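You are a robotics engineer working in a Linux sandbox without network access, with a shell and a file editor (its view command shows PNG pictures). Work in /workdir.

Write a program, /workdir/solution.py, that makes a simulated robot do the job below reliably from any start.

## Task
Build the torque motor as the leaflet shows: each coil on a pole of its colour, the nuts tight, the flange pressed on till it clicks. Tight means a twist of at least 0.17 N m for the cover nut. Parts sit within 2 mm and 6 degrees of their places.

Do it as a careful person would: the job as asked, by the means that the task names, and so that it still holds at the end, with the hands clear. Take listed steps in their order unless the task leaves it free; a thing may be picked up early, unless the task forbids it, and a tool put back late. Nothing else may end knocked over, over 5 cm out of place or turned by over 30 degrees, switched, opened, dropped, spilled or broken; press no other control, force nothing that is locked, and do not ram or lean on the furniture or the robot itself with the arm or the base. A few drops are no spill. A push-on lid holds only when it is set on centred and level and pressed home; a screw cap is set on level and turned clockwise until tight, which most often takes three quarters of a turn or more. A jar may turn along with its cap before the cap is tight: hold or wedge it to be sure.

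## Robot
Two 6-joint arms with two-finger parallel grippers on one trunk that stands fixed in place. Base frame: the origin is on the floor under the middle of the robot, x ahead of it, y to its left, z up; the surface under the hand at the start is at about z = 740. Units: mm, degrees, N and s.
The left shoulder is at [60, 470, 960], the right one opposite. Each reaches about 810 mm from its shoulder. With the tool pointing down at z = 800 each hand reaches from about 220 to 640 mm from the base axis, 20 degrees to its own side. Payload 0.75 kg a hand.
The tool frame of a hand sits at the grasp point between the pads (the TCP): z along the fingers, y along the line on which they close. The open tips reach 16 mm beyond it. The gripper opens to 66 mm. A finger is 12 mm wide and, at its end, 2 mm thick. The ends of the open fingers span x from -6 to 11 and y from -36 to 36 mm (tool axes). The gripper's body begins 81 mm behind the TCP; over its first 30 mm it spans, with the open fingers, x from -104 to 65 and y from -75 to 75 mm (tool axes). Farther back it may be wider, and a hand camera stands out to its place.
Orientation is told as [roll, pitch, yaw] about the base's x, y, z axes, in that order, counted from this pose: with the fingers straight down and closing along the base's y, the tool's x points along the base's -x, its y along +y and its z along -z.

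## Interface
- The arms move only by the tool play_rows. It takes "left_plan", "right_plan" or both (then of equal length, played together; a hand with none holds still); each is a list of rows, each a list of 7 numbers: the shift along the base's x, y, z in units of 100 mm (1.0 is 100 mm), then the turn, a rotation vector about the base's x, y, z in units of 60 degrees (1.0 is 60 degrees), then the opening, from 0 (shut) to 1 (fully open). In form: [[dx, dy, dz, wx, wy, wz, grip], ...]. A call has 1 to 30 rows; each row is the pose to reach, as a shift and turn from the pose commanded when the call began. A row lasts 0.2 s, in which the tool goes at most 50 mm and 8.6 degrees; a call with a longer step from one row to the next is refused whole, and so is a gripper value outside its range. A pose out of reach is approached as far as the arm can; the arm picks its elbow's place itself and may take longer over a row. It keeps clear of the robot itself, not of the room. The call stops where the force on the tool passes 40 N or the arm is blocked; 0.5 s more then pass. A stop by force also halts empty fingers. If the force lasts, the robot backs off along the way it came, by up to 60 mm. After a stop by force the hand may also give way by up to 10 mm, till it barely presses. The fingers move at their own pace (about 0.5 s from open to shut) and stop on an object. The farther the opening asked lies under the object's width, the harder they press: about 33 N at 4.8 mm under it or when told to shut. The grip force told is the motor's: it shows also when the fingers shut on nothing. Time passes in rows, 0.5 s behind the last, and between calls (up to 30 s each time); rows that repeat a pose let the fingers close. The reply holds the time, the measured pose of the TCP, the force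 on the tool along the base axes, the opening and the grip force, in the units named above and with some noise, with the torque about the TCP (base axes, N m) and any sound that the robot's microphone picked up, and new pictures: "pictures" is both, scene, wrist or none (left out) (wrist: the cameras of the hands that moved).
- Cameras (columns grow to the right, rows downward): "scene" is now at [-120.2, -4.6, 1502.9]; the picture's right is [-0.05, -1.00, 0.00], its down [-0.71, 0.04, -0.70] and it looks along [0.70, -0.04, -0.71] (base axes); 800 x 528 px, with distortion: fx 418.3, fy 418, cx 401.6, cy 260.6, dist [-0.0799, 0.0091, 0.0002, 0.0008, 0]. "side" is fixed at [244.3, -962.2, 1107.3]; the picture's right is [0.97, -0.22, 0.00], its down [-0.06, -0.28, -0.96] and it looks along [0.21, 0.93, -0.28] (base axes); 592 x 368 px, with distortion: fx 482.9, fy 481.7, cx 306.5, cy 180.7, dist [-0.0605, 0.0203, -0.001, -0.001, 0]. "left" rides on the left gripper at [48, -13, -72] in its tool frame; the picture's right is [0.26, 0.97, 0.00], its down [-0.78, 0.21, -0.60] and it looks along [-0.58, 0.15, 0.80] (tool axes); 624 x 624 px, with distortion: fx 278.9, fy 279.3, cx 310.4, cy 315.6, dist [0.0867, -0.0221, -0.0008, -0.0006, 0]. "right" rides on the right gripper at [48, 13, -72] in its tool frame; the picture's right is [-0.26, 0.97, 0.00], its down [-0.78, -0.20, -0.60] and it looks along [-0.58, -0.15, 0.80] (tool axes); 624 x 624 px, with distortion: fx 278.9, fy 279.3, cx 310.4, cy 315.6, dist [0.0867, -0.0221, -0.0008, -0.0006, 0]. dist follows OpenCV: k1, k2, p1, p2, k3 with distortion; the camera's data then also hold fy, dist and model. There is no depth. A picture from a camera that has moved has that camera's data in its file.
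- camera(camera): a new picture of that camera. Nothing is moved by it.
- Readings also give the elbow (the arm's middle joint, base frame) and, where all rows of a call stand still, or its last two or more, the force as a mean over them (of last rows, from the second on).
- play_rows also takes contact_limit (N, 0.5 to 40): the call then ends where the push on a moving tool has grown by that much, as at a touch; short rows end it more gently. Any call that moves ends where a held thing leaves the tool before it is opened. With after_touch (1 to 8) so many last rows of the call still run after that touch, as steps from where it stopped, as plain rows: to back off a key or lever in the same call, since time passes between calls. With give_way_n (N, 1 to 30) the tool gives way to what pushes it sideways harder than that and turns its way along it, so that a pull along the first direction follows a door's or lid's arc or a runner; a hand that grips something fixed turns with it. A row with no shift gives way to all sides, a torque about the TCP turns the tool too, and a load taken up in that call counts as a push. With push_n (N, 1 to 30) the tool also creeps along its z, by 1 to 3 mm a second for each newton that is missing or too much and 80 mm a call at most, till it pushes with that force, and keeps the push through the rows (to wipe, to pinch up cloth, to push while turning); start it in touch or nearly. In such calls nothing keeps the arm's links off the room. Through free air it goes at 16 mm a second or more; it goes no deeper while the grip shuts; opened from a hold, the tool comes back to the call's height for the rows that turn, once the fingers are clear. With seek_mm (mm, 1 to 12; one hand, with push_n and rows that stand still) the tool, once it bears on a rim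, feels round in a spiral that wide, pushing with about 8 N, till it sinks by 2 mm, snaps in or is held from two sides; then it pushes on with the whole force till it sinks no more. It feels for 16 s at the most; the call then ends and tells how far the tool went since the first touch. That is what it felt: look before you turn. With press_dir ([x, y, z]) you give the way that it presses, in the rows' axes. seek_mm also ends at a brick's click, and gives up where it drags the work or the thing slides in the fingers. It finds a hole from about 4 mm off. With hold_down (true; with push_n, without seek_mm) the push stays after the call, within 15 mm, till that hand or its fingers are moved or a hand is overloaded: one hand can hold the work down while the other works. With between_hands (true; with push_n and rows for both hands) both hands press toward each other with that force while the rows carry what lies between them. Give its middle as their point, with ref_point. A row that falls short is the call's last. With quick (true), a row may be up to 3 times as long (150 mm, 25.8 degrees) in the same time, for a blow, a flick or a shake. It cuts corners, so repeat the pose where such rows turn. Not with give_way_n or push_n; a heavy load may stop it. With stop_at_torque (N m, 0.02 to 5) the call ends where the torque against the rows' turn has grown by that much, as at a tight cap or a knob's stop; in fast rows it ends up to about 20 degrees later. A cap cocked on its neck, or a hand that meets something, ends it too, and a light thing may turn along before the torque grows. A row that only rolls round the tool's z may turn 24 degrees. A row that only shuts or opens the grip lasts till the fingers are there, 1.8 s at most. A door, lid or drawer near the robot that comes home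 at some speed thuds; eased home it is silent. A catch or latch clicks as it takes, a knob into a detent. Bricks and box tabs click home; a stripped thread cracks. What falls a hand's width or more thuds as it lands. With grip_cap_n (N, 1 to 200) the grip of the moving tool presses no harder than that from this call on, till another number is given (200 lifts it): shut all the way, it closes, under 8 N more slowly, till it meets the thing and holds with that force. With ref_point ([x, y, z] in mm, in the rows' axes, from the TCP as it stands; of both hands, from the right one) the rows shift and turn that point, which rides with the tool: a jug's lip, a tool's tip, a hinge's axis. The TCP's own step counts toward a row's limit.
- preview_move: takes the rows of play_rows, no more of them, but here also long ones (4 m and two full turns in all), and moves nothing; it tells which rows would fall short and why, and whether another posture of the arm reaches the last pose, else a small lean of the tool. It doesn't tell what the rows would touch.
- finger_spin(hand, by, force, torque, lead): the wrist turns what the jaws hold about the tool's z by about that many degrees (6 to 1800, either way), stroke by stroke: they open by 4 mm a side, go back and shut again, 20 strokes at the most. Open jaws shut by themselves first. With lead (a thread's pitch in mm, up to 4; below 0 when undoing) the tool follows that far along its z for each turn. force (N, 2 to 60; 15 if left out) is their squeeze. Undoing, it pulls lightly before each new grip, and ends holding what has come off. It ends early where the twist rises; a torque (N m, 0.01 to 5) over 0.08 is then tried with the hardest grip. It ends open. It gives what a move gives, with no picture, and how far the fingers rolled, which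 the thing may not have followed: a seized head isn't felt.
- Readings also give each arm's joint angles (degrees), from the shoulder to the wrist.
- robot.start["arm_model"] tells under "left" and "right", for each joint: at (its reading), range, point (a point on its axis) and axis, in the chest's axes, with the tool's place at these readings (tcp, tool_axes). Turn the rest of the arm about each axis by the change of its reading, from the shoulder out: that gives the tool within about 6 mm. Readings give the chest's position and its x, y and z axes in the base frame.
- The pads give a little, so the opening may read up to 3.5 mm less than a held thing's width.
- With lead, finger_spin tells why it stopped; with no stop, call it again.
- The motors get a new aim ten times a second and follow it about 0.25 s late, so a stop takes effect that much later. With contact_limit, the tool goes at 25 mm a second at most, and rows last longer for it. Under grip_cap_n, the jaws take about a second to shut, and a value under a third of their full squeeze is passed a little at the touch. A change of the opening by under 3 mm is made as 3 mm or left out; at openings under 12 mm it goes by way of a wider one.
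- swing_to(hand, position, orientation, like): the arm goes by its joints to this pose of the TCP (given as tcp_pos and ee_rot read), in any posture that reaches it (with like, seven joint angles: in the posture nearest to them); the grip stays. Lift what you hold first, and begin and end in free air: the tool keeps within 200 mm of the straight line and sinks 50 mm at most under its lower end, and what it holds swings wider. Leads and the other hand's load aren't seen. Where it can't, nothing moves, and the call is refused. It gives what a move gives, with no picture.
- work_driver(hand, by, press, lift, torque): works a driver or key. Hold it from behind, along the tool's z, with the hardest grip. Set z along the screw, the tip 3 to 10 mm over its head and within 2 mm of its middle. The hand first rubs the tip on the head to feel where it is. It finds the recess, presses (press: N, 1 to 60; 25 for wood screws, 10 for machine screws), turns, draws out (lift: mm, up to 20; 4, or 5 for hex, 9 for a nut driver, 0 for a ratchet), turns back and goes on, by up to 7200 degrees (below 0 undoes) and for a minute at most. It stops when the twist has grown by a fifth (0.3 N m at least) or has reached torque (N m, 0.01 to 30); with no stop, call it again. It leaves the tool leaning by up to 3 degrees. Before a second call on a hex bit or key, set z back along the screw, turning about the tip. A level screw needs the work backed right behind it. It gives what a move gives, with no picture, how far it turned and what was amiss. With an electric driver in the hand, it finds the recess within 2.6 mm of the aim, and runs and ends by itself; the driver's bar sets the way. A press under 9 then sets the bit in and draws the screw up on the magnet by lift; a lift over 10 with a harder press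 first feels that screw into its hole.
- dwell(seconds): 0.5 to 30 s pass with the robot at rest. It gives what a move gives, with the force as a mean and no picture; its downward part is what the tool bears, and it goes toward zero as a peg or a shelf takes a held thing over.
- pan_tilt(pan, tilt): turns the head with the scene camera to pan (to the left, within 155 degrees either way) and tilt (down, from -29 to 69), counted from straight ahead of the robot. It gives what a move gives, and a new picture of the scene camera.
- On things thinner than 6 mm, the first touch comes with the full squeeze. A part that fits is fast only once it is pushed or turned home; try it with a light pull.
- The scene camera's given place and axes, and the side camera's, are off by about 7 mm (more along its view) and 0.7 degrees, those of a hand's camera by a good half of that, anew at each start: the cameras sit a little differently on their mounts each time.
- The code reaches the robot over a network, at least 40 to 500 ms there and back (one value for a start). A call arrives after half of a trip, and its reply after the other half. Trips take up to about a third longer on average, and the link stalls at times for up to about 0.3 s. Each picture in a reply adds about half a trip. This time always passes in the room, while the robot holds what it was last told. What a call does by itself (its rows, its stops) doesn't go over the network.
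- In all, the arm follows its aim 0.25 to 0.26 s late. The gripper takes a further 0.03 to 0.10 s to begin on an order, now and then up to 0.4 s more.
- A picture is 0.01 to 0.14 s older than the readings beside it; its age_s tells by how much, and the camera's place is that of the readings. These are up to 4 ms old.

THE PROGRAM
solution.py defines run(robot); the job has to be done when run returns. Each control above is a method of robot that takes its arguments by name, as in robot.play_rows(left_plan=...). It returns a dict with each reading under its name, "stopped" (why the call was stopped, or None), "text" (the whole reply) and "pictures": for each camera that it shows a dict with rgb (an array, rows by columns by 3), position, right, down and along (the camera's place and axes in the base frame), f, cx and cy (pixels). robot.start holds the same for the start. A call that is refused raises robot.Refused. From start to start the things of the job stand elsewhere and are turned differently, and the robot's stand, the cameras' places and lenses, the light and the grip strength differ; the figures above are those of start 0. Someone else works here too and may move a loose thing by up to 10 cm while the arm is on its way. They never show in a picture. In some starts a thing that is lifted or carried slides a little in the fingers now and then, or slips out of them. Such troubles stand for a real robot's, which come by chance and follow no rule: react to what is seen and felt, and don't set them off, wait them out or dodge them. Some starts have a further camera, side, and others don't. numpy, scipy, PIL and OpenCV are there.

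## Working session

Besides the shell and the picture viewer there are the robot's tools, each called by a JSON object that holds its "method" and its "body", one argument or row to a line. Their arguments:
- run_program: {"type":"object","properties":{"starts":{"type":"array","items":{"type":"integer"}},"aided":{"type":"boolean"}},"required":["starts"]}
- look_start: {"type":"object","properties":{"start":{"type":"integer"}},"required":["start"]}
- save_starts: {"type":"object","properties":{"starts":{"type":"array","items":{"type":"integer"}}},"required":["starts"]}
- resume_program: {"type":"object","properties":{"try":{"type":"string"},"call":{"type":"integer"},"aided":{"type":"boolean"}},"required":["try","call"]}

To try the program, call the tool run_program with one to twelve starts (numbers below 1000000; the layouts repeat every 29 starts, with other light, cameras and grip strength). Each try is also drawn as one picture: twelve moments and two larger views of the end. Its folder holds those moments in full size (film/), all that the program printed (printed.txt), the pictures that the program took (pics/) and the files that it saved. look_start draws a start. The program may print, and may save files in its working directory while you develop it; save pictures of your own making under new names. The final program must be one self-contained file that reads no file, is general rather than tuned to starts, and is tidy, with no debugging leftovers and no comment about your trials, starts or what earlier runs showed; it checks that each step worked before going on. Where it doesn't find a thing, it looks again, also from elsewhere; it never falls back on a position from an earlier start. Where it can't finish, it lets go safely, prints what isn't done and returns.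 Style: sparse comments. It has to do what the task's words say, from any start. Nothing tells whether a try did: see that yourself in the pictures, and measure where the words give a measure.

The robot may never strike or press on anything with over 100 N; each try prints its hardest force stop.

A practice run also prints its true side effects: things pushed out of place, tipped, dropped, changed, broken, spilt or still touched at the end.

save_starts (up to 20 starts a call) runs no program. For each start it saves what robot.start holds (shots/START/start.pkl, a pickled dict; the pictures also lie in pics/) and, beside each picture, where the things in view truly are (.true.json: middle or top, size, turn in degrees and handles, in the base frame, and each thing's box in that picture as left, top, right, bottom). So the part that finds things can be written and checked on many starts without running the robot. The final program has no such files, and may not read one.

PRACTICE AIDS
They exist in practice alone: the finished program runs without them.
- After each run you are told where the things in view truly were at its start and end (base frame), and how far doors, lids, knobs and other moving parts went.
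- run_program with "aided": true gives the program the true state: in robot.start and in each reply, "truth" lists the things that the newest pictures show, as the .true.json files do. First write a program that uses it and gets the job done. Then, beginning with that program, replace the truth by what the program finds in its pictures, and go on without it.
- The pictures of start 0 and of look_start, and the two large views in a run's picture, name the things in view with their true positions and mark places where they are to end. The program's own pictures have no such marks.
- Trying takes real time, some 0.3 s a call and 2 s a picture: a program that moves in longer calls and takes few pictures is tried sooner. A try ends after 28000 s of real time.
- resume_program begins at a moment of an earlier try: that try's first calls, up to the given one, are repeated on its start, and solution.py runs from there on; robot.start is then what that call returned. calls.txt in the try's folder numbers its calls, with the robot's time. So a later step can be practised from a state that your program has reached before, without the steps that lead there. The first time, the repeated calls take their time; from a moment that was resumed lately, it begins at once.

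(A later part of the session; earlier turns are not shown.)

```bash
        grips = [(self.costs(hand, lean, self.motor.at(seat + kind.seat * UP)).min(), hand, lean, seat)
                 for hand in self.work.hands for lean in LEANS for seat in self.motor.free_seats(kind)]
        grips = [grip for grip in grips if np.isfinite(grip[0])]
        if not grips:
            raise Trouble(f'no hand reaches the seat of the {kind.name}')
        moves = list(filter(None, (self.direct(part, grips) for part in parts)))
        ideal = 2 * min(grip[0] for grip in grips)
        if not moves or may_relay and min(move.cost for move in moves) > ideal + HAND_OVER + 3:
            moves += filter(None, (self.relay(part, grips) for part in parts))
        if not moves:
            raise Trouble(f'no way was found to bring the {kind.name} to its seat')
        return min(moves, key=lambda move: move.cost)


def widest_stroke(hands, point, solids):
    """The hand, lean and run of headings that turn a nut at `point` farthest with the least effort."""
    options = []
    for hand, lean in itertools.product(hands, LEANS):
        headings = hand.outward(point) + rad(np.arange(120, -121, -4))
        costs = hand.efforts(point, NUT.width + 9, solids, lean, headings, 8)
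        fine = [cost < deg(lean) / 6 + 14 and hand.reaches(point, attitude(h, lean)) for cost, h in zip(costs, headings)]
        runs = [list(run) for good, run in itertools.groupby(range(len(fine)), fine.__getitem__) if good]
        run = max(runs, key=len, default=[])
        if len(run) > 4:
            options.append((400 / len(run) + costs[run].mean(), hand, lean, headings[run]))
    if not options:
        raise Trouble('no hand can turn a nut')
    return min(options, key=lambda o: o[0])[1:]
E
rm dev/src/50_work.py
cat > dev/src/60_work.py <<'E'


# ---------------------------------------------------------------- the work

STEPS = [(COILS[0], 2), (COILS[1], 2), (COILS[2], 2), (BEARING, 1), (ROTOR, 1), (COVER, 1), (NUT, 3), (FLANGE, 1)]
FLOOR = TABLE + 135


class Missing(Trouble):
    """A part is not where it was seen."""


class Work:
    def __init__(self, robot):
        self.link = Link(robot)
        self.hands = self.link.arms = [Hand(self.link, side) for side in ('left', 'right')]
        self.calibration = Calibration(self.hands)
        self.motor = Motor(self.calibration)
        self.loose, self.table_edge = [], None
        self.busy = None

    # ---- looking

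    def lookout(self, hand, y=470):
        hand.travel(np.array([330, y * np.sign(hand.shoulder[1]), TABLE + 230]), attitude(0, rad(12)), FLOOR, opening=FULL_OPEN)

    def use(self, hand):
        if self.busy not in (None, hand):
            self.lookout(self.busy)
        self.busy = hand

    def view(self, hand, target, distance, swing=0.0, least=0.0):
        """A picture of a place from about `distance`, or None if this hand can't get there."""
        for lean in LEANS[LEANS >= least]:
            R = attitude(hand.outward(target) + swing, lean)
            P = target - R @ [-20, 0, distance]
            if P[2] > TABLE + 120 and 230 < hand.stretch(P, R) < 592 and hand.inverse(P, R) is not None:
                self.use(hand)
                hand.travel(P, R, FLOOR)
                return hand.look()
        return None

    def observe(self, picture, middle, reach):
        for part in scan(picture, middle, reach):
            known = any(other.kind is part.kind and norm(other.t - part.t) < 12 for other in self.loose)
            if not known and norm(part.t - self.motor.t) > 75 + part.kind.radius:
                self.loose = [other for other in self.loose if not overlap(part, other)] + [part]

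    def spot_motor(self):
        for pan, tilt in ((None, None), (0, 45), (-20, 50), (20, 50)):
            if pan is not None:
                self.link.call('pan_tilt', pan=pan, tilt=tilt)
            else:
                self.link.call('camera', camera='scene')
            fit = self.motor.find(Picture(self.link.reading['pictures']['scene']), [520, 0], 380, cell=2.5)
            if fit:
                return fit.t
        raise Trouble('the stator was not found')

    def study_motor(self, hand, near):
        """Looks at the stator from several sides, which also calibrates the arm."""
        seen = 0
        for distance, swing, least in ((170, 0, 0), (130, 0.9, 0), (130, -0.9, 0), (130, 0, 0.45), (200, 0.4, 0.2)):
            picture = self.view(hand, on_table(near) + 30 * UP, distance, swing, least)
            fit = picture and self.motor.find(picture, near, 110)
            if fit:
                self.motor.note(picture, fit, moved=bool(self.calibration.places) and norm(fit.t - self.motor.t) > (15 if seen else 45))
                self.motor.read_colours(picture, fit)
                near, seen = self.motor.t, seen + 1
        if seen < 2:
            raise Trouble(f'the {hand.side} hand did not see the stator')

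    def survey(self, hand):
        self.use(hand)
        for y in (150, 470):
            self.lookout(hand, y)
            self.observe(hand.look(), hand.P + [140, 0, 0], 300)
        self.busy = None

    def prepare(self):
        for hand in self.hands:
            self.lookout(hand)
            hand.look()
            hand.measure_mount(self.link.reading['pictures'][hand.side])
        near = self.spot_motor()
        for hand in sorted(self.hands, key=lambda hand: norm(hand.shoulder - near)):
            self.study_motor(hand, near)
            near = self.motor.t
            self.survey(hand)
        if any(len(self.motor.free_seats(kind)) != 2 for kind in COILS):
            raise Trouble('the colours of the poles were not made out')
        things = [part.t + circle(part.kind.radius, 0) for part in self.loose] + [self.motor.t + circle(82, 0)]
        self.table_edge = cv2.convexHull(np.vstack(things)[:, :2].astype(np.float32))[:, 0]

    def of_kind(self, kind):
        return [part for part in self.loose if part.kind is kind]

    def hunt(self, kind, near=None):
        """Looks for one more part of a kind: around the place where it was last, then everywhere."""
        had = len(self.of_kind(kind))
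        places = ([] if near is None else [near]) + [on_table(xy) for xy in grid([560, 380], [0, 220, -220, 440, -440])]
        for place, swing in itertools.product(places, (0.0, 0.8)):
            hand = min(self.hands, key=lambda hand: norm(hand.shoulder - place))
            picture = self.view(hand, on_table(place), 230, swing)
            if picture:
                self.observe(picture, place, 250)
            if len(self.of_kind(kind)) > had:
                return
        if not had:
            raise Trouble(f'no {kind.name} was found')

    # ---- taking and putting down

    def approach(self, move):
        """Brings the hand over the part and measures it; returns the picture and the fit."""
        hand, part, kind = move.hand, move.part, move.part.kind
        self.use(hand)
        hand.travel(*gripping(part.t + UP * (kind.height + 25), move.take), FLOOR, opening=FULL_OPEN)
        picture = hand.look()
        fit = locate(picture, kind, part.t, 16)
        if not looks_like(picture, kind, fit, 0.45) or abs(fit.t[2] - TABLE) > 7:
            self.loose.remove(part)
            raise Missing(part.t)
        part.t = on_table(fit.t)
        if kind is COVER:
            fit.R = cover_yaw(picture, fit)
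            part.yaw = bearing_of(fit.R[:, 0])
        self.observe(picture, part.t, 110)
        return picture, fit

    def pick(self, hand, part, R, picture, fit):
        kind = part.kind
        above, there = (gripping(fit.t + UP * z, R) for z in (kind.height + 12, kind.grip))
        hand.go(above, opening=min(kind.width + 12, FULL_OPEN))
        hand.settle(*above, GRIP_POINT, side=1.5, height=4, tilt=1.5, tries=6)
        hand.go(there, speed=8)
        if hand.settle(*there, GRIP_POINT, side=1.0, height=1.2, tilt=1.0, tries=8) > 3:
            raise Trouble(f'the fingers did not get around the {kind.name}')
        hand.play([], 0)
        t = (fit.t - hand.P) @ hand.R
        hand.kind, hand.held = kind, (hand.R.T @ (fit.R if kind is COVER else EYE), t - [0, t[1], 0])
        if not hand.holds():
            hand.let_go()
            raise Trouble(f'the fingers missed the {kind.name}')
        self.loose.remove(part)
        hand.load = kind.weight
        hand.lift(25)
        self.calibration.add(picture, fit, False)
        self.calibration.solve()

    def in_hand(self, hand, picture):
        """Measures how the part sits between the fingers."""
        kind, R, t = hand.kind, hand.R @ hand.held[0], hand.foot()
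        shifts = grid(span(6, 1), [0], span(6, 1)) @ hand.R.T
        t = t + shifts[search(picture, kind.shape, R, t, shifts).argmax()]
        fit = Fit(picture, kind.shape, R, t, [1.5, 0.7, 1.5, 1.5, 3, 0.01], axes=hand.R, pivot=UP * kind.grip)
        if fit.support < 0.35:
            raise Trouble(f'the {kind.name} does not sit well in the fingers')
        hand.held = hand.R.T @ fit.R, (fit.t - hand.P) @ hand.R
        return fit

    def put_down(self, hand, spot, R):
        kind = hand.kind
        hand.travel(*hand.carrying(spot + 14 * UP, R), FLOOR)
        hand.go(hand.carrying(spot - 5 * UP, R), speed=6, learn=False)
        self.loose.append(Part(kind, on_table(hand.foot()), bearing_of((hand.R @ hand.held[0])[:, 0])))
        hand.let_go()
        hand.lift(35)

    def fetch(self, kind):
        """Ends with a part of this kind in the hand that can bring it to its seat."""
        may_relay = True
        for _ in range(8):
            if not self.of_kind(kind):
                self.hunt(kind)
            move = Planner(self, kind).best(self.of_kind(kind), may_relay)
            try:
                picture, fit = self.approach(move)
            except Missing as missing:
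                self.hunt(kind, missing.args[0])
                continue
            better = Planner(self, kind).best([move.part], may_relay)
            if better.hand is not move.hand or abs(slant(-better.take[:, 2]) - slant(-move.take[:, 2])) > 10:
                continue
            self.pick(better.hand, better.part, better.take, picture, fit)
            if better.spot is None:
                return better
            self.put_down(better.hand, better.spot, better.give)
            may_relay = False
        raise Trouble(f'the {kind.name} could not be taken')

    # ---- fitting

    def sight_motor(self, picture, kind, foot):
        """The motor's fit in a picture in which a part with its foot at `foot` hides some of it."""
        own = (foot - self.motor.t) @ turn(UP * self.motor.yaw)
        fit = self.motor.sight(picture, [s for s in kind.solids(own, 1) if s[2] < 80])
        if fit.support < 0.3:
            raise Trouble('the motor is not where it was')
        return fit

    def slide_on(self, hand, seat, R, aside):
        """One try at sliding the held part onto its peg."""
        kind = hand.kind
        picture = hand.look()
        motor = self.sight_motor(picture, kind, self.in_hand(hand, picture).t)
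        if kind is COVER:
            R = turn(UP * wrap(bearing_of(motor.R[:, 0]) - bearing_of((hand.R @ hand.held[0])[:, 0]), rad(120))) @ hand.R

        def pose(height):
            return hand.carrying(motor.t + motor.R @ (seat + aside + UP * height), R)

        def height():
            return (hand.foot() - motor.t) @ motor.R[:, 2]

        # The last millimetres are made by the shoulder alone, as the other joints then add no error.
        arc = hand.J[:3, 1] + np.cross(hand.J[3:, 1], hand.R @ hand.held[1])
        P, R = pose(kind.peg)
        hand.settle(P + 2.5 * arc / arc[2], R, hand.held[1], spin=0.6 if kind is COVER else 3, along=arc)
        trace('over', (hand.foot() - motor.t) @ motor.R - seat)
        for depth in (4, 7):
            if height() > kind.peg - 2.5:
                hand.follow([hand.q + SHOULDER * (kind.peg - depth - height()) / arc[2]], learn=False)
                trace('in', (hand.foot() - motor.t) @ motor.R - seat)
        before = kind.peg - 1
        while before - height() > 1.0:
            before = height()
            hand.go(pose(max(before - 9, kind.seat - 5)), speed=5, learn=False)
            trace('down', (hand.foot() - motor.t) @ motor.R - seat)
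            if height() < kind.seat + 1.2:
                break
        if height() < kind.seat + 3:
            return True
        hand.go(pose(kind.peg + 9), speed=8, learn=False)
        return False

    def insert(self, move):
        hand, kind, R = move.hand, move.hand.kind, move.give
        hand.travel(*hand.carrying(self.motor.at(move.seat + UP * (kind.peg + 8)), R), FLOOR)
        for aside in [CENTRE] * 3 + [polar(0.8, a) for a in rad([0, 180, 90, 270])]:
            if self.slide_on(hand, move.seat, R, aside):
                hand.let_go()
                hand.lift(30)
                return
        raise Trouble(f'the {kind.name} did not go on')

    def measure(self, hand, kind, foot):
        """The fit of a part that should sit on the motor with its foot at `foot`, and by how much it is higher."""
        picture = hand.look()
        motor = self.sight_motor(picture, kind, self.motor.at(foot))
        shape = Shape(kind.shape.solids, kind.shape.circles, kind.shape.spacing,
                      kind.shape.masks + [(x - foot[0], y - foot[1], r, z0 - foot[2], z1 - foot[2])
                                          for x, y, r, z0, z1 in self.motor.shape().masks])
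        t, shifts = motor.t + motor.R @ foot, grid([0], [0], np.arange(-4, 14, 0.5))
        t = t + shifts[search(picture, shape, motor.R, t, shifts).argmax()]
        fit = Fit(picture, shape, motor.R, t, [0.5, 0.5, 2, 1.5, 1.5, 0.01], reaches=(3, 2, 2))
        fit.high = (fit.t - motor.t) @ motor.R[:, 2] - foot[2]
        trace('measured', kind.name, (fit.t - motor.t) @ motor.R - foot, round(slant(motor.R.T @ fit.R[:, 2]), 1), round(fit.support, 2))
        show(fit, 'measure ' + kind.name)
        return fit

    def tighten(self, seat):
        hand, lean, headings = widest_stroke(self.hands, self.motor.at(seat + UP * (NUT_TIGHT + NUT.grip)), self.motor.solids())
        middle = headings.mean()
        trace('stroke', hand.side, deg(lean), deg(headings[[0, -1]]))
        self.use(hand)
        hand.travel(*gripping(self.motor.at(seat + UP * (NUT.seat + 40)), attitude(middle, lean)), FLOOR, opening=FULL_OPEN)
        fit = self.measure(hand, NUT, seat + NUT.seat * UP)
        top, rolled, tight = fit.t + NUT.grip * UP, 0.0, 0
        travel = NUT.seat + fit.high - NUT_TIGHT

        def poses(run):
            point = top - UP * min(rolled / 360, travel)
            return [gripping(point, attitude(heading, lean)) for heading in run]

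        hand.go(gripping(top + 15 * UP, attitude(middle, lean)), opening=NUT.width + 9)
        hand.go(*poses([middle]), speed=8)
        hand.settle(*poses([middle])[0], GRIP_POINT, side=1, height=1.5, tilt=1, tries=6)
        while tight < 3:
            if rolled > 3600:
                raise Trouble('a nut did not get tight')
            run = headings if rolled / 360 < travel - 1 and not tight else headings[np.abs(headings - middle) < rad(23)]
            now = heading_of(hand.R)
            hand.go(*poses(np.linspace(now, now + wrap(run[0] - middle) - wrap(now - middle), 2 + int(abs(run[0] - middle - wrap(now - middle)) / rad(7.5)))[1:]), opening=NUT.width + 9)
            try:
                hand.go(*poses(np.linspace(run[0], run[-1], 2 + int((run[0] - run[-1]) / rad(7.5)))[1:]), opening=0, learn=False, stop_at_torque=0.2)
            except Stopped:
                tight += 1
            rolled += deg(wrap(run[0] - middle) - wrap(heading_of(hand.R) - middle))
            trace('rolled', round(rolled), (hand.P + hand.R @ GRIP_POINT - top) @ attitude(heading_of(hand.R)), hand.opening, hand.torque, round(hand.torque @ hand.R[:, 2], 2), peek(hand))
        hand.play([], NUT.width + 9)
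        hand.lift(30)
        self.measure(hand, NUT, seat + NUT_TIGHT * UP)

    def press_flange(self, hand, R):
        tip = np.array([3, 0, 16.5]) if slant(-R[:, 2]) < 4 else np.array([7.5, 0, 16.5])
        fit = self.measure(hand, FLANGE, FLANGE.seat * UP)
        top = fit.t + 14.2 * UP
        hand.go((top + 8 * UP - R @ tip, R), opening=0)
        hand.settle(top + 4 * UP - R @ tip, R, tip, side=1, height=2, tries=6)
        q, clicks = hand.inverse(top - R @ tip, R, hand.q), self.link.clicks
        for push in (4, 10, 16, 22, 28, 33):
            hand.play([hand.order(q, SHOULDER, push)] * 3)
            trace('press', push, hand.P + hand.R @ tip - top, self.link.reading[hand.side + '_force'], self.link.clicks)
            if self.link.clicks > clicks:
                break
        hand.play([hand.order(q, 0, 0)])
        hand.lift(30)
        hand.play([], FULL_OPEN)
        self.measure(hand, FLANGE, FLANGE.seat * UP)

    def fit(self, kind):
        move = self.fetch(kind)
        self.insert(move)
        foot = move.seat + kind.seat * UP
        self.measure(move.hand, kind, foot)
        if kind is NUT:
            self.tighten(move.seat)
            foot = move.seat + NUT_TIGHT * UP
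        if kind is FLANGE:
            self.press_flange(move.hand, move.give)
        self.motor.fitted.append((kind, foot))

    def build(self):
        if self.table_edge is None:
            self.prepare()
        for kind, count in STEPS:
            while sum(k is kind for k, _ in self.motor.fitted) < count:
                self.fit(kind)
        self.use(None)


def run(robot):
    Work(robot).build()
E
cat > dev/debug.py <<'E'


# ======== development only
import pickle, time, traceback, os, sys
np.set_printoptions(precision=2,suppress=True,linewidth=200)
LOG=[]; NOTES=[]; OUT=open('out.txt','w'); LINK=[None]; BASE=[0]
def trace(*a):
    l=LINK[0]; print(f"[{BASE[0]+len(LOG)} {l.reading['time_s']:.0f}s]",*a,file=OUT,flush=True)
_call=Link.call
def _logged(self,name,**kw):
    LINK[0]=self; r=_call(self,name,**kw); keep={k:v for k,v in r.items() if k!='text'}
    keep['pictures']={c:dict(p,rgb=cv2.imencode('.jpg',p['rgb'],[cv2.IMWRITE_JPEG_QUALITY,97,cv2.IMWRITE_JPEG_SAMPLING_FACTOR,cv2.IMWRITE_JPEG_SAMPLING_FACTOR_444])[1]) for c,p in r.get('pictures',{}).items()}
    LOG.append((name,kw,keep,[(a.q.copy(),a.offsets.copy(),a.sag.copy()) for a in self.arms]))
    if r.get('stopped'): trace('STOPPED',r['stopped'][:130])
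    extra={k:v for k,v in r.items() if k not in KEYS and k not in('truth','taken','stops so far') and 'mean force' not in k and 'joints allow' not in k and not k.startswith('stopped')}
    if extra: trace('REPLY',extra)
    return r
KEYS={'stopped','text','time_s','pictures','chest position','chest axes','head pan, tilt','arm_model'}|{s+'_'+k for s in('left','right') for k in('tcp_pos','ee_rot','force','ft_torque','opening','grip_force','joint angles','elbow')}
Link.call=_logged
_fit=Fit.__init__
def _fitted(self,picture,shape,R,t,*a,**k):
    _fit(self,picture,shape,R,t,*a,**k); self.picture=picture; self.shape=shape
Fit.__init__=_fitted
def show(fit,tag):
    p=fit.picture; P=placed(p,fit.shape,fit.R,fit.t)[0]; u=p.project(P); u=u[sample(p.free,u)>.99]
    NOTES.append((BASE[0]+len(LOG),tag,getattr(p,'index',None),u.astype(np.float32),fit.R,fit.t,p.R,p.t,fit.support))
def truth(name,near):
    tr=[t for t in LINK[0].reading.get('truth') or [] if t['name']==name]
    if not tr: return ''
    t=min(tr,key=lambda t:norm(np.array(t['centre'][:2])-near[:2])); return t['centre'],t['yaw'],t['tilt']
def peek(hand):
    if 'truth' not in LINK[0].reading: return ''
    LINK[0].call('camera',camera=hand.side); return truth('cover nut',hand.P)
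def wrapfit(owner,name,tag,what):
    f=getattr(owner,name)
    def g(*a,**k):
        r=f(*a,**k); fit=r[1] if isinstance(r,tuple) else r
        if fit is None: trace('  '+tag,'NONE'); return r
        nm=what(a); show(fit,tag+' '+nm); trace(f'  {tag} {nm} t',fit.t,'tilt',deg(rotvec(righting(fit.R[:,2]).T))[:2],f'yaw {deg(bearing_of(fit.R[:,0])):.1f} sup {fit.support:.2f}/{fit.count}',truth(nm,fit.t))
        return r
    setattr(owner,name,g)
wrapfit(Motor,'find','find',lambda a:'motor stator'); wrapfit(Motor,'sight','sight',lambda a:'motor stator'); wrapfit(Work,'approach','locate',lambda a:a[1].part.kind.name); wrapfit(Work,'in_hand','held',lambda a:a[1].kind.name)
_look=Hand.look
def _looked(self,*a,**k):
    p=_look(self,*a,**k); p.index=(len(LOG)-1,self.side); return p
Hand.look=_looked
_settle=Arm.settle
def _settled(self,P,R,tip,**k):
    n=len(LOG); ok=_settle(self,P,R,tip,**k); trace(f'  settle {ok:.1f}',len(LOG)-n,self.P+self.R@tip-P-R@tip,deg(rotvec(self.R@R.T))); return ok
Arm.settle=_settled
_best=Planner.best
def _planned(self,*a,**k):
    t=time.process_time(); m=_best(self,*a,**k); trace(f'  plan {self.kind.name} {m.hand.side} lean {slant(-m.take[:,2]):.0f} take {deg(heading_of(m.take)):.0f} give {deg(heading_of(m.give)):.0f} cost {m.cost:.1f}',m.part.t[:2],'seat' if m.spot is None else 'SPOT',m.seat if m.spot is None else m.spot,f'cpu {time.process_time()-t:.1f}'); return m
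Planner.best=_planned
_trouble=Trouble.__init__
def _troubled(self,*a):
    _trouble(self,*a)
    if not isinstance(self,Stopped): trace('TROUBLE',type(self).__name__,*a)
Trouble.__init__=_troubled
_observe=Work.observe
def _observed(self,*a,**k):
    old=list(self.loose); _observe(self,*a,**k); new=[p for p in self.loose if p not in old]; gone=[p for p in old if p not in self.loose]
    if new or gone: trace('  map +',[(p.kind.name,*p.t[:2].round().astype(int).tolist()) for p in new],'-',[p.kind.name for p in gone])
Work.observe=_observed
ALL=COILS+[BEARING,ROTOR,COVER,NUT,FLANGE]
class _Out(pickle.Pickler):
    def persistent_id(self,o):
        if isinstance(o,Kind): return ('kind',o.name)
        if o is LINK[0].robot: return ('robot',)
        if isinstance(o,type) and globals().get(o.__name__) is o and o.__name__ in('Work','Link','Hand','Motor','Calibration','Part'): return ('class',o.__name__)
def snapshot(w):
    pics=w.link.reading.pop('pictures'); _Out(open(f'snap_{BASE[0]+len(LOG)}.pkl','wb'),2).dump(w); w.link.reading['pictures']=pics
def restore(robot,run,call):
    class _In(pickle.Unpickler):
        def persistent_load(self,p): return robot if p[0]=='robot' else globals()[p[1]] if p[0]=='class' else next(k for k in ALL if k.name==p[1])
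    w=_In(open(f'/workdir/runs/{run}/snap_{call}.pkl','rb')).load(); w.link.reading.update(robot.start); LINK[0]=w.link; BASE[0]=call
    return w
_step=Work.fit
def _stepped(self,kind,*a,**k):
    trace('=====',kind.name); snapshot(self); return _step(self,kind,*a,**k)
Work.fit=_stepped
_run=run
def run(robot):
    t0=time.time(); LINK[0]=Link(robot)
    try: (globals().get('experiment') or _run)(robot)
    except Exception: traceback.print_exc(file=OUT); traceback.print_exc(limit=-2)
    finally:
        import resource
        trace('real time',round(time.time()-t0),'cpu',round(time.process_time()),'MB',resource.getrusage(resource.RUSAGE_SELF).ru_maxrss//1000); pickle.dump((robot.start,LOG,NOTES),open('log.pkl','wb'))
E
python - <<'E'
p='/workdir/dev/lib.py'; s=open(p).read()
s=s.replace("np.set_printoptions","""_pi=Picture.__init__
def _pinit(self,d): _pi(self,d); self.rgb=np.asarray(d['rgb'],np.float32)/255
Picture.__init__=_pinit
np.set_printoptions""",1).replace("if not sel(i,tag): continue","if idx is None or not sel(i,tag): continue")
open(p,'w').write(s)
E
cat > /tmp/t.py <<'E'
exec(open('/workdir/dev/lib.py').read())
import types,time
L=pickle.load(open('dev/layouts.pkl','rb'))
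def trace(*a): print(*a)
KINDS={k.name:k for k in COILS+[BEARING,ROTOR,COVER,NUT,FLANGE]}
for s in map(int,sys.argv[1:]):
    st=pickle.load(open(f'shots/{s}/start.pkl','rb')); w=Work(types.SimpleNamespace(start=st)); t0=time.time()
    m=[t for t in L[s] if t['name']=='motor stator'][0]; w.calibration.places.append(np.r_[m['centre'][:2],rad(m['yaw'])])
    f=w.motor.find(Picture(st['pictures']['scene']),[520,0],380,cell=2.5); 
    for k in range(6): w.motor.votes[k,k%3]=1
    w.loose=[Part(KINDS[t['name']],on_table(t['centre']),rad(t['yaw'])) for t in L[s] if t['name'] in KINDS]
    things = [part.t + circle(part.kind.radius, 0) for part in w.loose] + [w.motor.t + circle(82, 0)]
    w.table_edge = cv2.convexHull(np.vstack(things)[:, :2].astype(np.float32))[:, 0]
    out=[f'{s} find {f.support:.2f} {deg(wrap(bearing_of(f.R[:,0])-w.motor.yaw)):.0f}:' if f else f'{s} NOFIND']
    try:
      for kind,n in STEPS:
        for _ in range(n):
            may=True
            for _ in range(3):
                mv=Planner(w,kind).best(w.of_kind(kind),may); w.busy=mv.hand; out.append(f"{kind.name.split()[-1][:2]}{mv.hand.side[0].upper()}{slant(-mv.take[:,2]):.0f}"+('>' if mv.spot is not None else ''))
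                if mv.spot is None: break
                mv.part.t=mv.spot; mv.part.yaw+=heading_of(mv.give)-heading_of(mv.take); may=False
            w.loose.remove(mv.part)
            if kind is NUT:
                h,l,hs=widest_stroke(w.hands,w.motor.at(mv.seat+UP*(NUT_TIGHT+NUT.grip)),w.motor.solids()); out.append(f'({h.side[0]}{deg(l):.0f}/{deg(np.ptp(hs)):.0f})')
            w.motor.fitted.append((kind,mv.seat+UP*(NUT_TIGHT if kind is NUT else kind.seat)))
    except Trouble as e: out.append(f'!!! {e}')
    print(*out,f'{time.time()-t0:.0f}s',flush=True)
E
export OMP_NUM_THREADS=1; (python /tmp/t.py $(seq 0 2 28) > /tmp/a.txt 2>&1 &  python /tmp/t.py $(seq 1 2 28) > /tmp/b.txt 2>&1; wait); sort -n /tmp/a.txt /tmp/b.txt; cp /tmp/t.py dev/test_plan.py
```

```text
0 find 0.91 -1: coR0 coL22 coR0 coR28 coR16 coL34 beL34 roR0 coR0 nuR16 (r8/176) nuR22 (r16/136) nuR34 (r0/240) !!! no way was found to bring the output flange to its seat 8s
1 find 0.86 -0: coL0> coR0 coL8> coR22 coR0 coR16 coR34 coR34 beL50 roR8 coR8 nuR0 (r0/240) nuR34 (r22/128) nuL28 (r28/120) flL50 9s
2 find 0.90 -1: coL0 coL28 coL0 coL16 coL0 coL8 beL16 roL16 coR45 nuL0 (l0/168) nuL0 (l0/160) nuL22 (l8/132) flL0 9s
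3 find 0.89 -1: coL0 coL22 coL0 coL16 coL8 coL16 beL0 roR45 coR45 nuL0 (l0/172) nuL8 (l0/160) nuL16 (l16/116) flL8 10s
4 find 0.89 0: coR16 coL22 coL16 coL8> coR8 coR0 coL34 beL28 roR0 coR8 nuR0 (r0/240) nuL16 (r8/160) nuL45 (r28/128) flL34 8s
5 find 0.88 1: coL16 coR28 coR8 coL0> coR16 coL22 coL34 beL28 roR8 coR16 nuR0 (r0/240) nuL16 (l8/120) nuL40 (r40/112) flL28 8s
6 find 0.84 -0: coR16 coR28 coR8 coL0> coR28 coR28 coL0> coR28 beR45 roR16 coR22 nuR8 (r0/240) nuR16 (r22/120) nuR40 (r45/80) flL50> flR16 7s
7 find 0.89 0: coL8 coL8 coL0 coL8 coL0 coL8 beR34 roR34 coR34 nuR16 (l0/156) nuL28 (l8/140) nuR45 (l0/168) flL8 10s
8 find 0.88 0: coL16 coL28> coR0 coL8 coR28 coL22 coL28 beL22 roR8 coR8 nuR0 (r0/240) nuL8 (r16/160) nuR16 (r28/128) flL28 9s
9 find 0.73 0: coR45 coL22> coR22 coR8 coL0> coR16 coL8> coR0 coL8> coR22 beL0> beR16 roR8 coR16 nuR0 (r0/240) nuR8 (r16/152) nuR34 (r40/96) flL22> flR16 9s
10 find 0.87 1: coL28 coL0> coR0 coR28 coR34 coR8 coL22> coR0 beL0> beR0 roR0 coR0 nuR0 (r0/240) nuR22 (r16/144) nuL16> nuR0 (r0/240) flR34 9s
11 find 0.89 -0: coR16 coL40 coR28 coL22> coR28 coR8 coL40 beL34 roR22 coR22 nuR8 (r0/240) nuL22 (l22/104) nuR40 (r50/72) flL34 6s
12 find 0.72 0: coL16 coL28 coL8 coL34 coL16 coL28 beL28 roR40 coR28 nuL0 (l0/160) nuL22 (l22/104) nuR16 (r22/120) flL16 8s
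13 find 0.88 1: coL0 coL8 coL0 coL8 coL0 coL16 beL8 roL22 coR28> coL8 nuL0 (l0/176) nuL0 (l0/176) nuL16 (l0/164) flL0 10s
14 find 0.87 -1: coL28 coL22 coL16 coL50 coL16 coR45 beL28 roR34 coR34 nuR16 (r22/128) nuL16 (l22/108) nuL50 (r45/96) flL28 7s
15 find 0.87 0: coR22 coR40 coR22 coL45 coL40 coL22> coR28 beL50 roR28 coR28 nuR16 (r22/120) nuR22 (r40/112) nuL50 (l50/40) flL0> flR28 6s
16 find 0.87 0: coL16 coR28 coL8 coL34 coL16 coL22 beL40 roR0 coR0 nuR0 (r0/240) nuL8 (r0/240) nuL22 (r22/120) flL0> flR8 9s
17 find 0.88 -0: coR0 coR34 coR40 coL8> coR0 coR8 coR28 beR8 roR0 coR0 nuR0 (r0/240) nuR22 (r0/240) nuR40 (r0/240) flR16 8s
18 find 0.86 -0: coL0 coL16 coL0 coL8 coL0 coL16 beL0 roL22 coR0> coL8 nuL0 (l0/172) nuL8 (l16/136) nuL8 (l16/124) flL8 9s
19 find 0.89 1: coR40 coL45 coR16 coR16 coR40 coL8> coR0 beL16> beR0 roR0 coR0 nuR0 (r0/240) nuR16 (r0/240) nuR22 (r0/240) flL8> flR0 12s
20 find 0.90 -2: coL8 coR16 coL0 coL28 coL16 coL16 beL16 roR22 coR22 nuL0 (l0/164) nuR8 (r0/240) nuL28 (l34/96) flL16 8s
21 find 0.86 0: coL16 coL34 coL0 coL28 coL16 coL22 beL34 roR45 coR45 nuL0 (l0/168) nuL22 (r34/112) nuL34 (l45/96) flL16 6s
22 find 0.86 -0: coL0> coR22 !!! no way was found to bring the red coil to its seat 2s
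23 find 0.86 0: coL8 coL28 coL16 coL50> coR16 coR8 coL16 beL22 roR8 coR8 nuR0 (r0/240) nuL8 (r0/240) nuR40 (l22/100) flL16 9s
24 find 0.86 -0: coR28 coL28> coR0 coR0 coR0 coR8 coR16 beL45> beR0 roR0 coR0 nuR0 (r0/240) nuR28 (r0/240) nuR34 (r0/240) flL8> flR0 8s
25 find 0.87 -0: coL28 !!! no way was found to bring the red coil to its seat 2s
26 find 0.90 0: coR8 coR34 coR34 coR40 coR0 coL0> coR8 beL0> beR0 roR0 coR16 nuR0 (r0/240) nuR22 (r16/144) nuR28 (r0/240) flL22> flR0 8s
27 find 0.91 -0: coL8 coR16 coL8 coL34 coL22 coL22 beL22 roR22 coR22 nuL0 (l0/164) nuL28 (r0/240) nuR40 (l45/88) flL22 7s
28 find 0.91 1: coR8 coL16 coL8 coL22 coL8 coL16 beL8 roR16 coR22 nuR0 (r0/240) nuL0 (l0/160) !!! no way was found to bring the cover nut to its seat 7s
```

```bash
cd /workdir; ls; ls dev dev/src; wc -l dev/src/*.py
```

```text
dev
pics
runs
shots
solution.py
start0
dev:
an1.py
an2.py
an3.py
an4.py
an5.py
an6.py
build.sh
crop.py
debug.py
exp_seq.py
explib.py
explib2.py
geo_finger.py
geo_finger2.py
geo_finger3.py
geo_parts.py
geo_stator.py
kin.py
layouts.pkl
lib.py
lib0.py
src
src_v1
test_plan.py
vis0.py

dev/src:
10_arm.py
20_vision.py
25_parts.py
30_hand.py
40_motor.py
50_plan.py
60_work.py
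  280 dev/src/10_arm.py
  198 dev/src/20_vision.py
  109 dev/src/25_parts.py
  132 dev/src/30_hand.py
  140 dev/src/40_motor.py
  124 dev/src/50_plan.py
  334 dev/src/60_work.py
 1317 total
```

```bash
cd /workdir; cat dev/src/00*.py dev/src/10_arm.py
```

```text
"""Builds the torque motor: coils, bearing, rotor, cover, nuts and flange, in the leaflet's order."""
import itertools
from dataclasses import dataclass

import cv2
import numpy as np
from scipy.spatial.transform import Rotation

rad, deg, norm = np.radians, np.degrees, np.linalg.norm
EYE = np.eye(3)
UP = EYE[2]
FLAT = np.array([1.0, 1.0, 0.0])
DOWN = np.diag([-1.0, 1.0, -1.0])
TABLE = 740.0


class Trouble(Exception):
    """A step did not work out."""


class Stopped(Trouble):
    """A move ended before its last row."""


def turn(v):
    return cv2.Rodrigues(np.array(v, float))[0]


def rotvec(R):
    v = np.array([R[2, 1] - R[1, 2], R[0, 2] - R[2, 0], R[1, 0] - R[0, 1]]) / 2
    cosine = (np.trace(R) - 1) / 2
    if cosine < -0.9:
        return Rotation.from_matrix(R).as_rotvec()
    return v * np.arctan2(norm(v), cosine) / (norm(v) + 1e-15)


def wrap(a, period=2 * np.pi):
    return (a + period / 2) % period - period / 2


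def bearing_of(v):
    return np.arctan2(v[1], v[0])


def polar(r, a, z=0.0):
    return np.array([r * np.cos(a), r * np.sin(a), z])


def attitude(heading, lean=0.0):
    """Tool axes with the hand camera facing `heading` and the fingers leaning that way."""
    return turn(UP * heading) @ turn([0, -lean, 0]) @ DOWN


def heading_of(R):
    return bearing_of(np.cross(R[:, 1], UP))


def righting(axis):
    """The smallest turn that makes `axis` vertical."""
    v = np.cross(axis, UP)
    return turn(v / (norm(v) + 1e-12) * np.arctan2(norm(v), axis[2]))


def slant(axis):
    return deg(np.arccos(np.clip(axis[2], -1, 1)))


def between(a, b, share):
    return a[0] + (b[0] - a[0]) * share, turn(rotvec(b[1] @ a[1].T) * share) @ a[1]


# ---------------------------------------------------------------- arms

JOINTS = [0, 1, 3, 4, 5, 6]
FRICTION = rad([0.12, 0.6, 0.35, 0.09, 0.14, 0.15])
FRICTION_PER_MM = rad([0, 0.001, 0, 0, 0, 0])
SAG_PER_MM = rad([0, 0.0027, 0.0012, 0, 0.0013, 0])
YIELD_PER_NMM = rad(1e-3 / np.array([2.0, 2.3, 5.0, 0.6, 2.0, 0.3]))
SCATTER = rad([0.08, 0.16, 0.25, 0.12, 0.2, 0.16])
SUBSETS = [list(s) for n in range(1, 7) for s in itertools.combinations(range(6), n)]
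SHOULDER = np.eye(6)[1]
FULL_OPEN = 66.0
FOREHAND = 200.0
MOST_STRETCH = 597.0


class Link:
    """The robot with its newest readings."""

    def __init__(self, robot):
        self.robot, self.reading, self.arms = robot, dict(robot.start), []
        self.clicks = 0

    def call(self, name, **arguments):
        try:
            reply = getattr(self.robot, name)(**arguments)
        except self.robot.Refused as refusal:
            raise Trouble(f'{name} was refused: {refusal}')
        self.reading.update(reply)
        self.clicks += 'click' in reply['text'].lower()
        for arm in self.arms:
            arm.update()
        return reply


class Arm:
    """One arm, steered joint by joint so that friction, sag and encoder offsets are made up for."""

    def __init__(self, link, side):
        self.link, self.side = link, side
        model = link.reading['arm_model'][side]
        chest = np.array(link.reading['chest position'])
        self.zero = rad(np.array(model['at'])[JOINTS])
        self.limits = rad(np.array(model['range'])[JOINTS])
        self.points = np.array(model['point'])[JOINTS] + chest
        self.axes = np.array(model['axis'])[JOINTS]
        self.axes /= norm(self.axes, axis=1)[:, None]
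        self.home = (np.array(model['tcp']) + chest, Rotation.from_matrix(np.array(model['tool_axes']).T).as_matrix())
        self.shoulder = self.points[1]
        self.offsets = np.zeros(6)
        self.sag = np.zeros(6)
        self.load = 0.0
        self.grip = 1.0
        self.aim = None
        self.update()

    def forward(self, q):
        R, t, axes, points = EYE, np.zeros(3), np.empty((6, 3)), np.empty((6, 3))
        for i, (a, p, angle) in enumerate(zip(self.axes, self.points, q - self.zero)):
            axes[i], points[i] = R @ a, R @ p + t
            R = R @ turn(a * angle)
            t = points[i] - R @ p
        P = R @ self.home[0] + t
        return P, R @ self.home[1], np.vstack([np.cross(axes, P - points).T, axes.T])

    def true(self, q):
        return self.forward(q + self.offsets)

    def inverse(self, P, R, q=None):
        """Joint readings at which the tool is truly at (P, R), or None."""
        if q is None:
            waist = self.outward(P - FOREHAND * R[:, 2])
            q = np.array([waist, 0.4, 1.4, 0, 1.2, wrap(waist - heading_of(R))])
        weights = np.array([1, 1, 1, 1e4, 1e4, 1e4])
        for n in range(30):
            p, r, J = self.true(q)
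            e = np.r_[P - p, rotvec(R @ r.T)]
            if norm(e[:3]) < 0.02 and norm(e[3:]) < (1e-4 if n < 15 else 0.03):
                inside = (q > self.limits[:, 0] + rad([3, 3, 14, 3, 3, 3])) & (q < self.limits[:, 1] - rad(3))
                return q if inside.all() else None
            d = np.linalg.solve(J.T @ (J * weights[:, None]) + 30 * np.eye(6), J.T @ (e * weights))
            q = q + d / max(1.0, np.abs(d).max() / 0.4)
        return None

    def update(self):
        r, side = self.link.reading, self.side
        told = rad(np.array(r[side + '_joint angles'])[JOINTS])
        P, R, J = self.forward(told)
        seen = Rotation.from_euler('xyz', r[side + '_ee_rot'], degrees=True).as_matrix() @ DOWN
        e = np.r_[(r[side + '_tcp_pos'] - P) / 100, rotvec(seen @ R.T), np.zeros(6)]
        self.q = told + np.linalg.lstsq(np.vstack([J[:3] / 100, J[3:], np.eye(6)]), e, rcond=None)[0]
        self.P, self.R, self.J = self.true(self.q)
        self.opening = r[side + '_opening']
        self.torque = np.array(r[side + '_ft_torque'])

    def outward(self, P):
        return bearing_of(P[:2] - self.shoulder[:2])

    def stretch(self, P, R):
        return norm(P - FOREHAND * R[:, 2] - self.shoulder)

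    def raised(self, P, R, floor):
        """The point P lifted to the height `floor` and drawn in as far as the arm's length needs."""
        wrist = np.r_[P[:2], max(P[2], floor)] - FOREHAND * R[:, 2] - self.shoulder
        wrist[:2] *= min(1.0, np.sqrt(MOST_STRETCH ** 2 - wrist[2] ** 2) / norm(wrist[:2]))
        return wrist + FOREHAND * R[:, 2] + self.shoulder

    def order(self, q, way=0.0, push=0.0):
        """The pose to ask for, so that joints turning the given ways come to q and press down with `push`."""
        lever = -self.forward(q)[2][2]
        lead = way * (FRICTION + FRICTION_PER_MM * lever)
        return self.forward(q + lead - self.sag + lever * (YIELD_PER_NMM * (push - self.load) - SAG_PER_MM))[:2]

    def resync(self):
        """Gives an absolute aim, as the aim is not known at the start or after a stop."""
        P, R = self.order(self.q)
        angles = Rotation.from_matrix(R @ DOWN).as_euler('xyz', degrees=True)
        self.link.call('swing_to', hand=self.side, position=P.tolist(), orientation=angles.tolist(),
                       like=np.insert(deg(self.q), 2, 0.0).tolist())
        self.aim = P, R

    def play(self, aims, opening=None, pictures='none', **options):
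        """Sets the opening, then plays the poses as rows."""
        if self.aim is None:
            self.resync()
        steps, last = [self.aim] if opening is not None or not aims else [], self.aim
        if opening is not None:
            self.grip = float(np.clip(opening / FULL_OPEN, 0, 1))
        for aim in aims:
            n = int(max(norm(aim[0] - last[0]) / 44, deg(norm(rotvec(aim[1] @ last[1].T))) / 8.2)) + 1
            steps += [between(last, aim, (k + 1) / n) for k in range(n)]
            last = aim
        for i in range(0, len(steps), 30):
            (P0, R0), part = self.aim, steps[i:i + 30]
            rows = [[*np.round(np.r_[(P - P0) / 100, deg(rotvec(R @ R0.T)) / 60], 7).tolist(), self.grip] for P, R in part]
            stopped = self.link.call('play_rows', **{self.side + '_plan': rows}, pictures=pictures, **options)['stopped']
            self.aim = None if stopped else part[-1]
            if stopped:
                raise Stopped(stopped)

    def follow(self, path, learn=True, **options):
        """Runs through joint targets, each joint aimed ahead by its friction."""
        start, last, aims = self.q, self.q, []
        for q in path:
            way = np.where(np.abs(q - last) > rad(0.02), np.sign(q - last), 0)
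            aims.append(self.order(q, way))
            last = q
        self.play(aims, **options)
        if learn and np.abs(self.q - last).max() < rad(3):
            miss = np.clip(self.q - last, -rad(0.6), rad(0.6))
            self.sag += miss * np.where((way == 0) | (np.abs(self.q - start) < rad(0.04)), 0.08, 0.15)

    def line(self, waypoints, speed):
        """Joint targets along straight lines through true poses, `speed` mm a row."""
        path, q, last = [], self.q, (self.P, self.R)
        for pose in waypoints:
            n = int(max(norm(pose[0] - last[0]) / speed, deg(norm(rotvec(pose[1] @ last[1].T))) / 7.6)) + 1
            for k in range(n):
                q = self.inverse(*between(last, pose, (k + 1) / n), q)
                if q is None:
                    raise Trouble(f'the {self.side} arm cannot reach {np.round(pose[0])}')
                path.append(q)
            last = pose
        return path

    def eased(self, path):
        before = path[-2] if len(path) > 1 else self.q
        long = norm(self.true(path[-1])[0] - self.true(before)[0]) > 12
        return path[:-1] + [0.75 * path[-1] + 0.25 * before] * int(long) + path[-1:]

    def go(self, *waypoints, speed=25.0, **options):
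        self.follow(self.eased(self.line(waypoints, speed)), **options)

    def lift(self, height, speed=10.0, **options):
        self.go((self.raised(self.P, self.R, self.P[2] + height), self.R), speed=speed, **options)

    def travel(self, P, R, floor, **options):
        """Goes up to the height `floor`, over to (P, R) joint by joint, and down."""
        path = self.line([(self.raised(self.P, self.R, floor), self.R)], 25) if self.P[2] < floor - 8 else []
        first, end = path[-1] if path else self.q, self.inverse(P, R)
        above = self.inverse(self.raised(P, R, floor), R, end)
        if end is None or above is None:
            raise Trouble(f'the {self.side} arm cannot reach {np.round(P)}')
        n = int(max(np.abs(above - first).max() / rad(7), norm(self.true(above)[0] - self.true(first)[0]) / 36)) + 1
        for q in np.linspace(first, above, n + 1)[1:]:
            p, r, _ = self.true(q)
            higher = self.inverse(self.raised(p, r, floor), r, q) if p[2] < floor - 8 else q
            path.append(q if higher is None else higher)
        if P[2] < floor:
            path += list(np.linspace(above, end, int((floor - P[2]) / 18) + 2)[1:])
        self.follow(self.eased(path), **options)

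    def settle(self, P, R, tip, side=0.5, height=1.5, tilt=0.8, spin=3.0, tries=12, along=UP):
        """Nudges as few joints as needed until the tool point `tip` is where it is in the pose (P, R)."""
        weights = np.diag(1 / np.array([side, side, height, rad(tilt), rad(tilt), rad(spin)]))
        weights[:2, 2] = -along[:2] / along[2] / side
        for attempt in range(tries + 1):
            lever = self.R @ tip
            e = weights @ np.r_[P + R @ tip - self.P - lever, rotvec(R @ self.R.T)]
            off = max(norm(e[:2]), abs(e[2]), norm(e[3:5]), abs(e[5]))
            if off < max(1, 2 * attempt / tries) or attempt == tries:
                return off
            J = weights @ np.vstack([self.J[:3] + np.cross(self.J[3:].T, lever).T, self.J[3:]])
            options = []
            for s in SUBSETS:
                d = np.linalg.solve(J[:, s].T @ J[:, s] + 200 * np.eye(len(s)), J[:, s].T @ e)
                risk = np.minimum((J[:, s] ** 2).sum(0) * SCATTER[s] ** 2, 2.0).sum()
                options.append((norm(e - J[:, s] @ d) ** 2 + 0.15 * risk, s, d))
            _, s, d = min(options, key=lambda o: o[0])
            self.follow([self.q + d @ np.eye(6)[s]])cat: 'dev/src/00*.py': No such file or directory
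```

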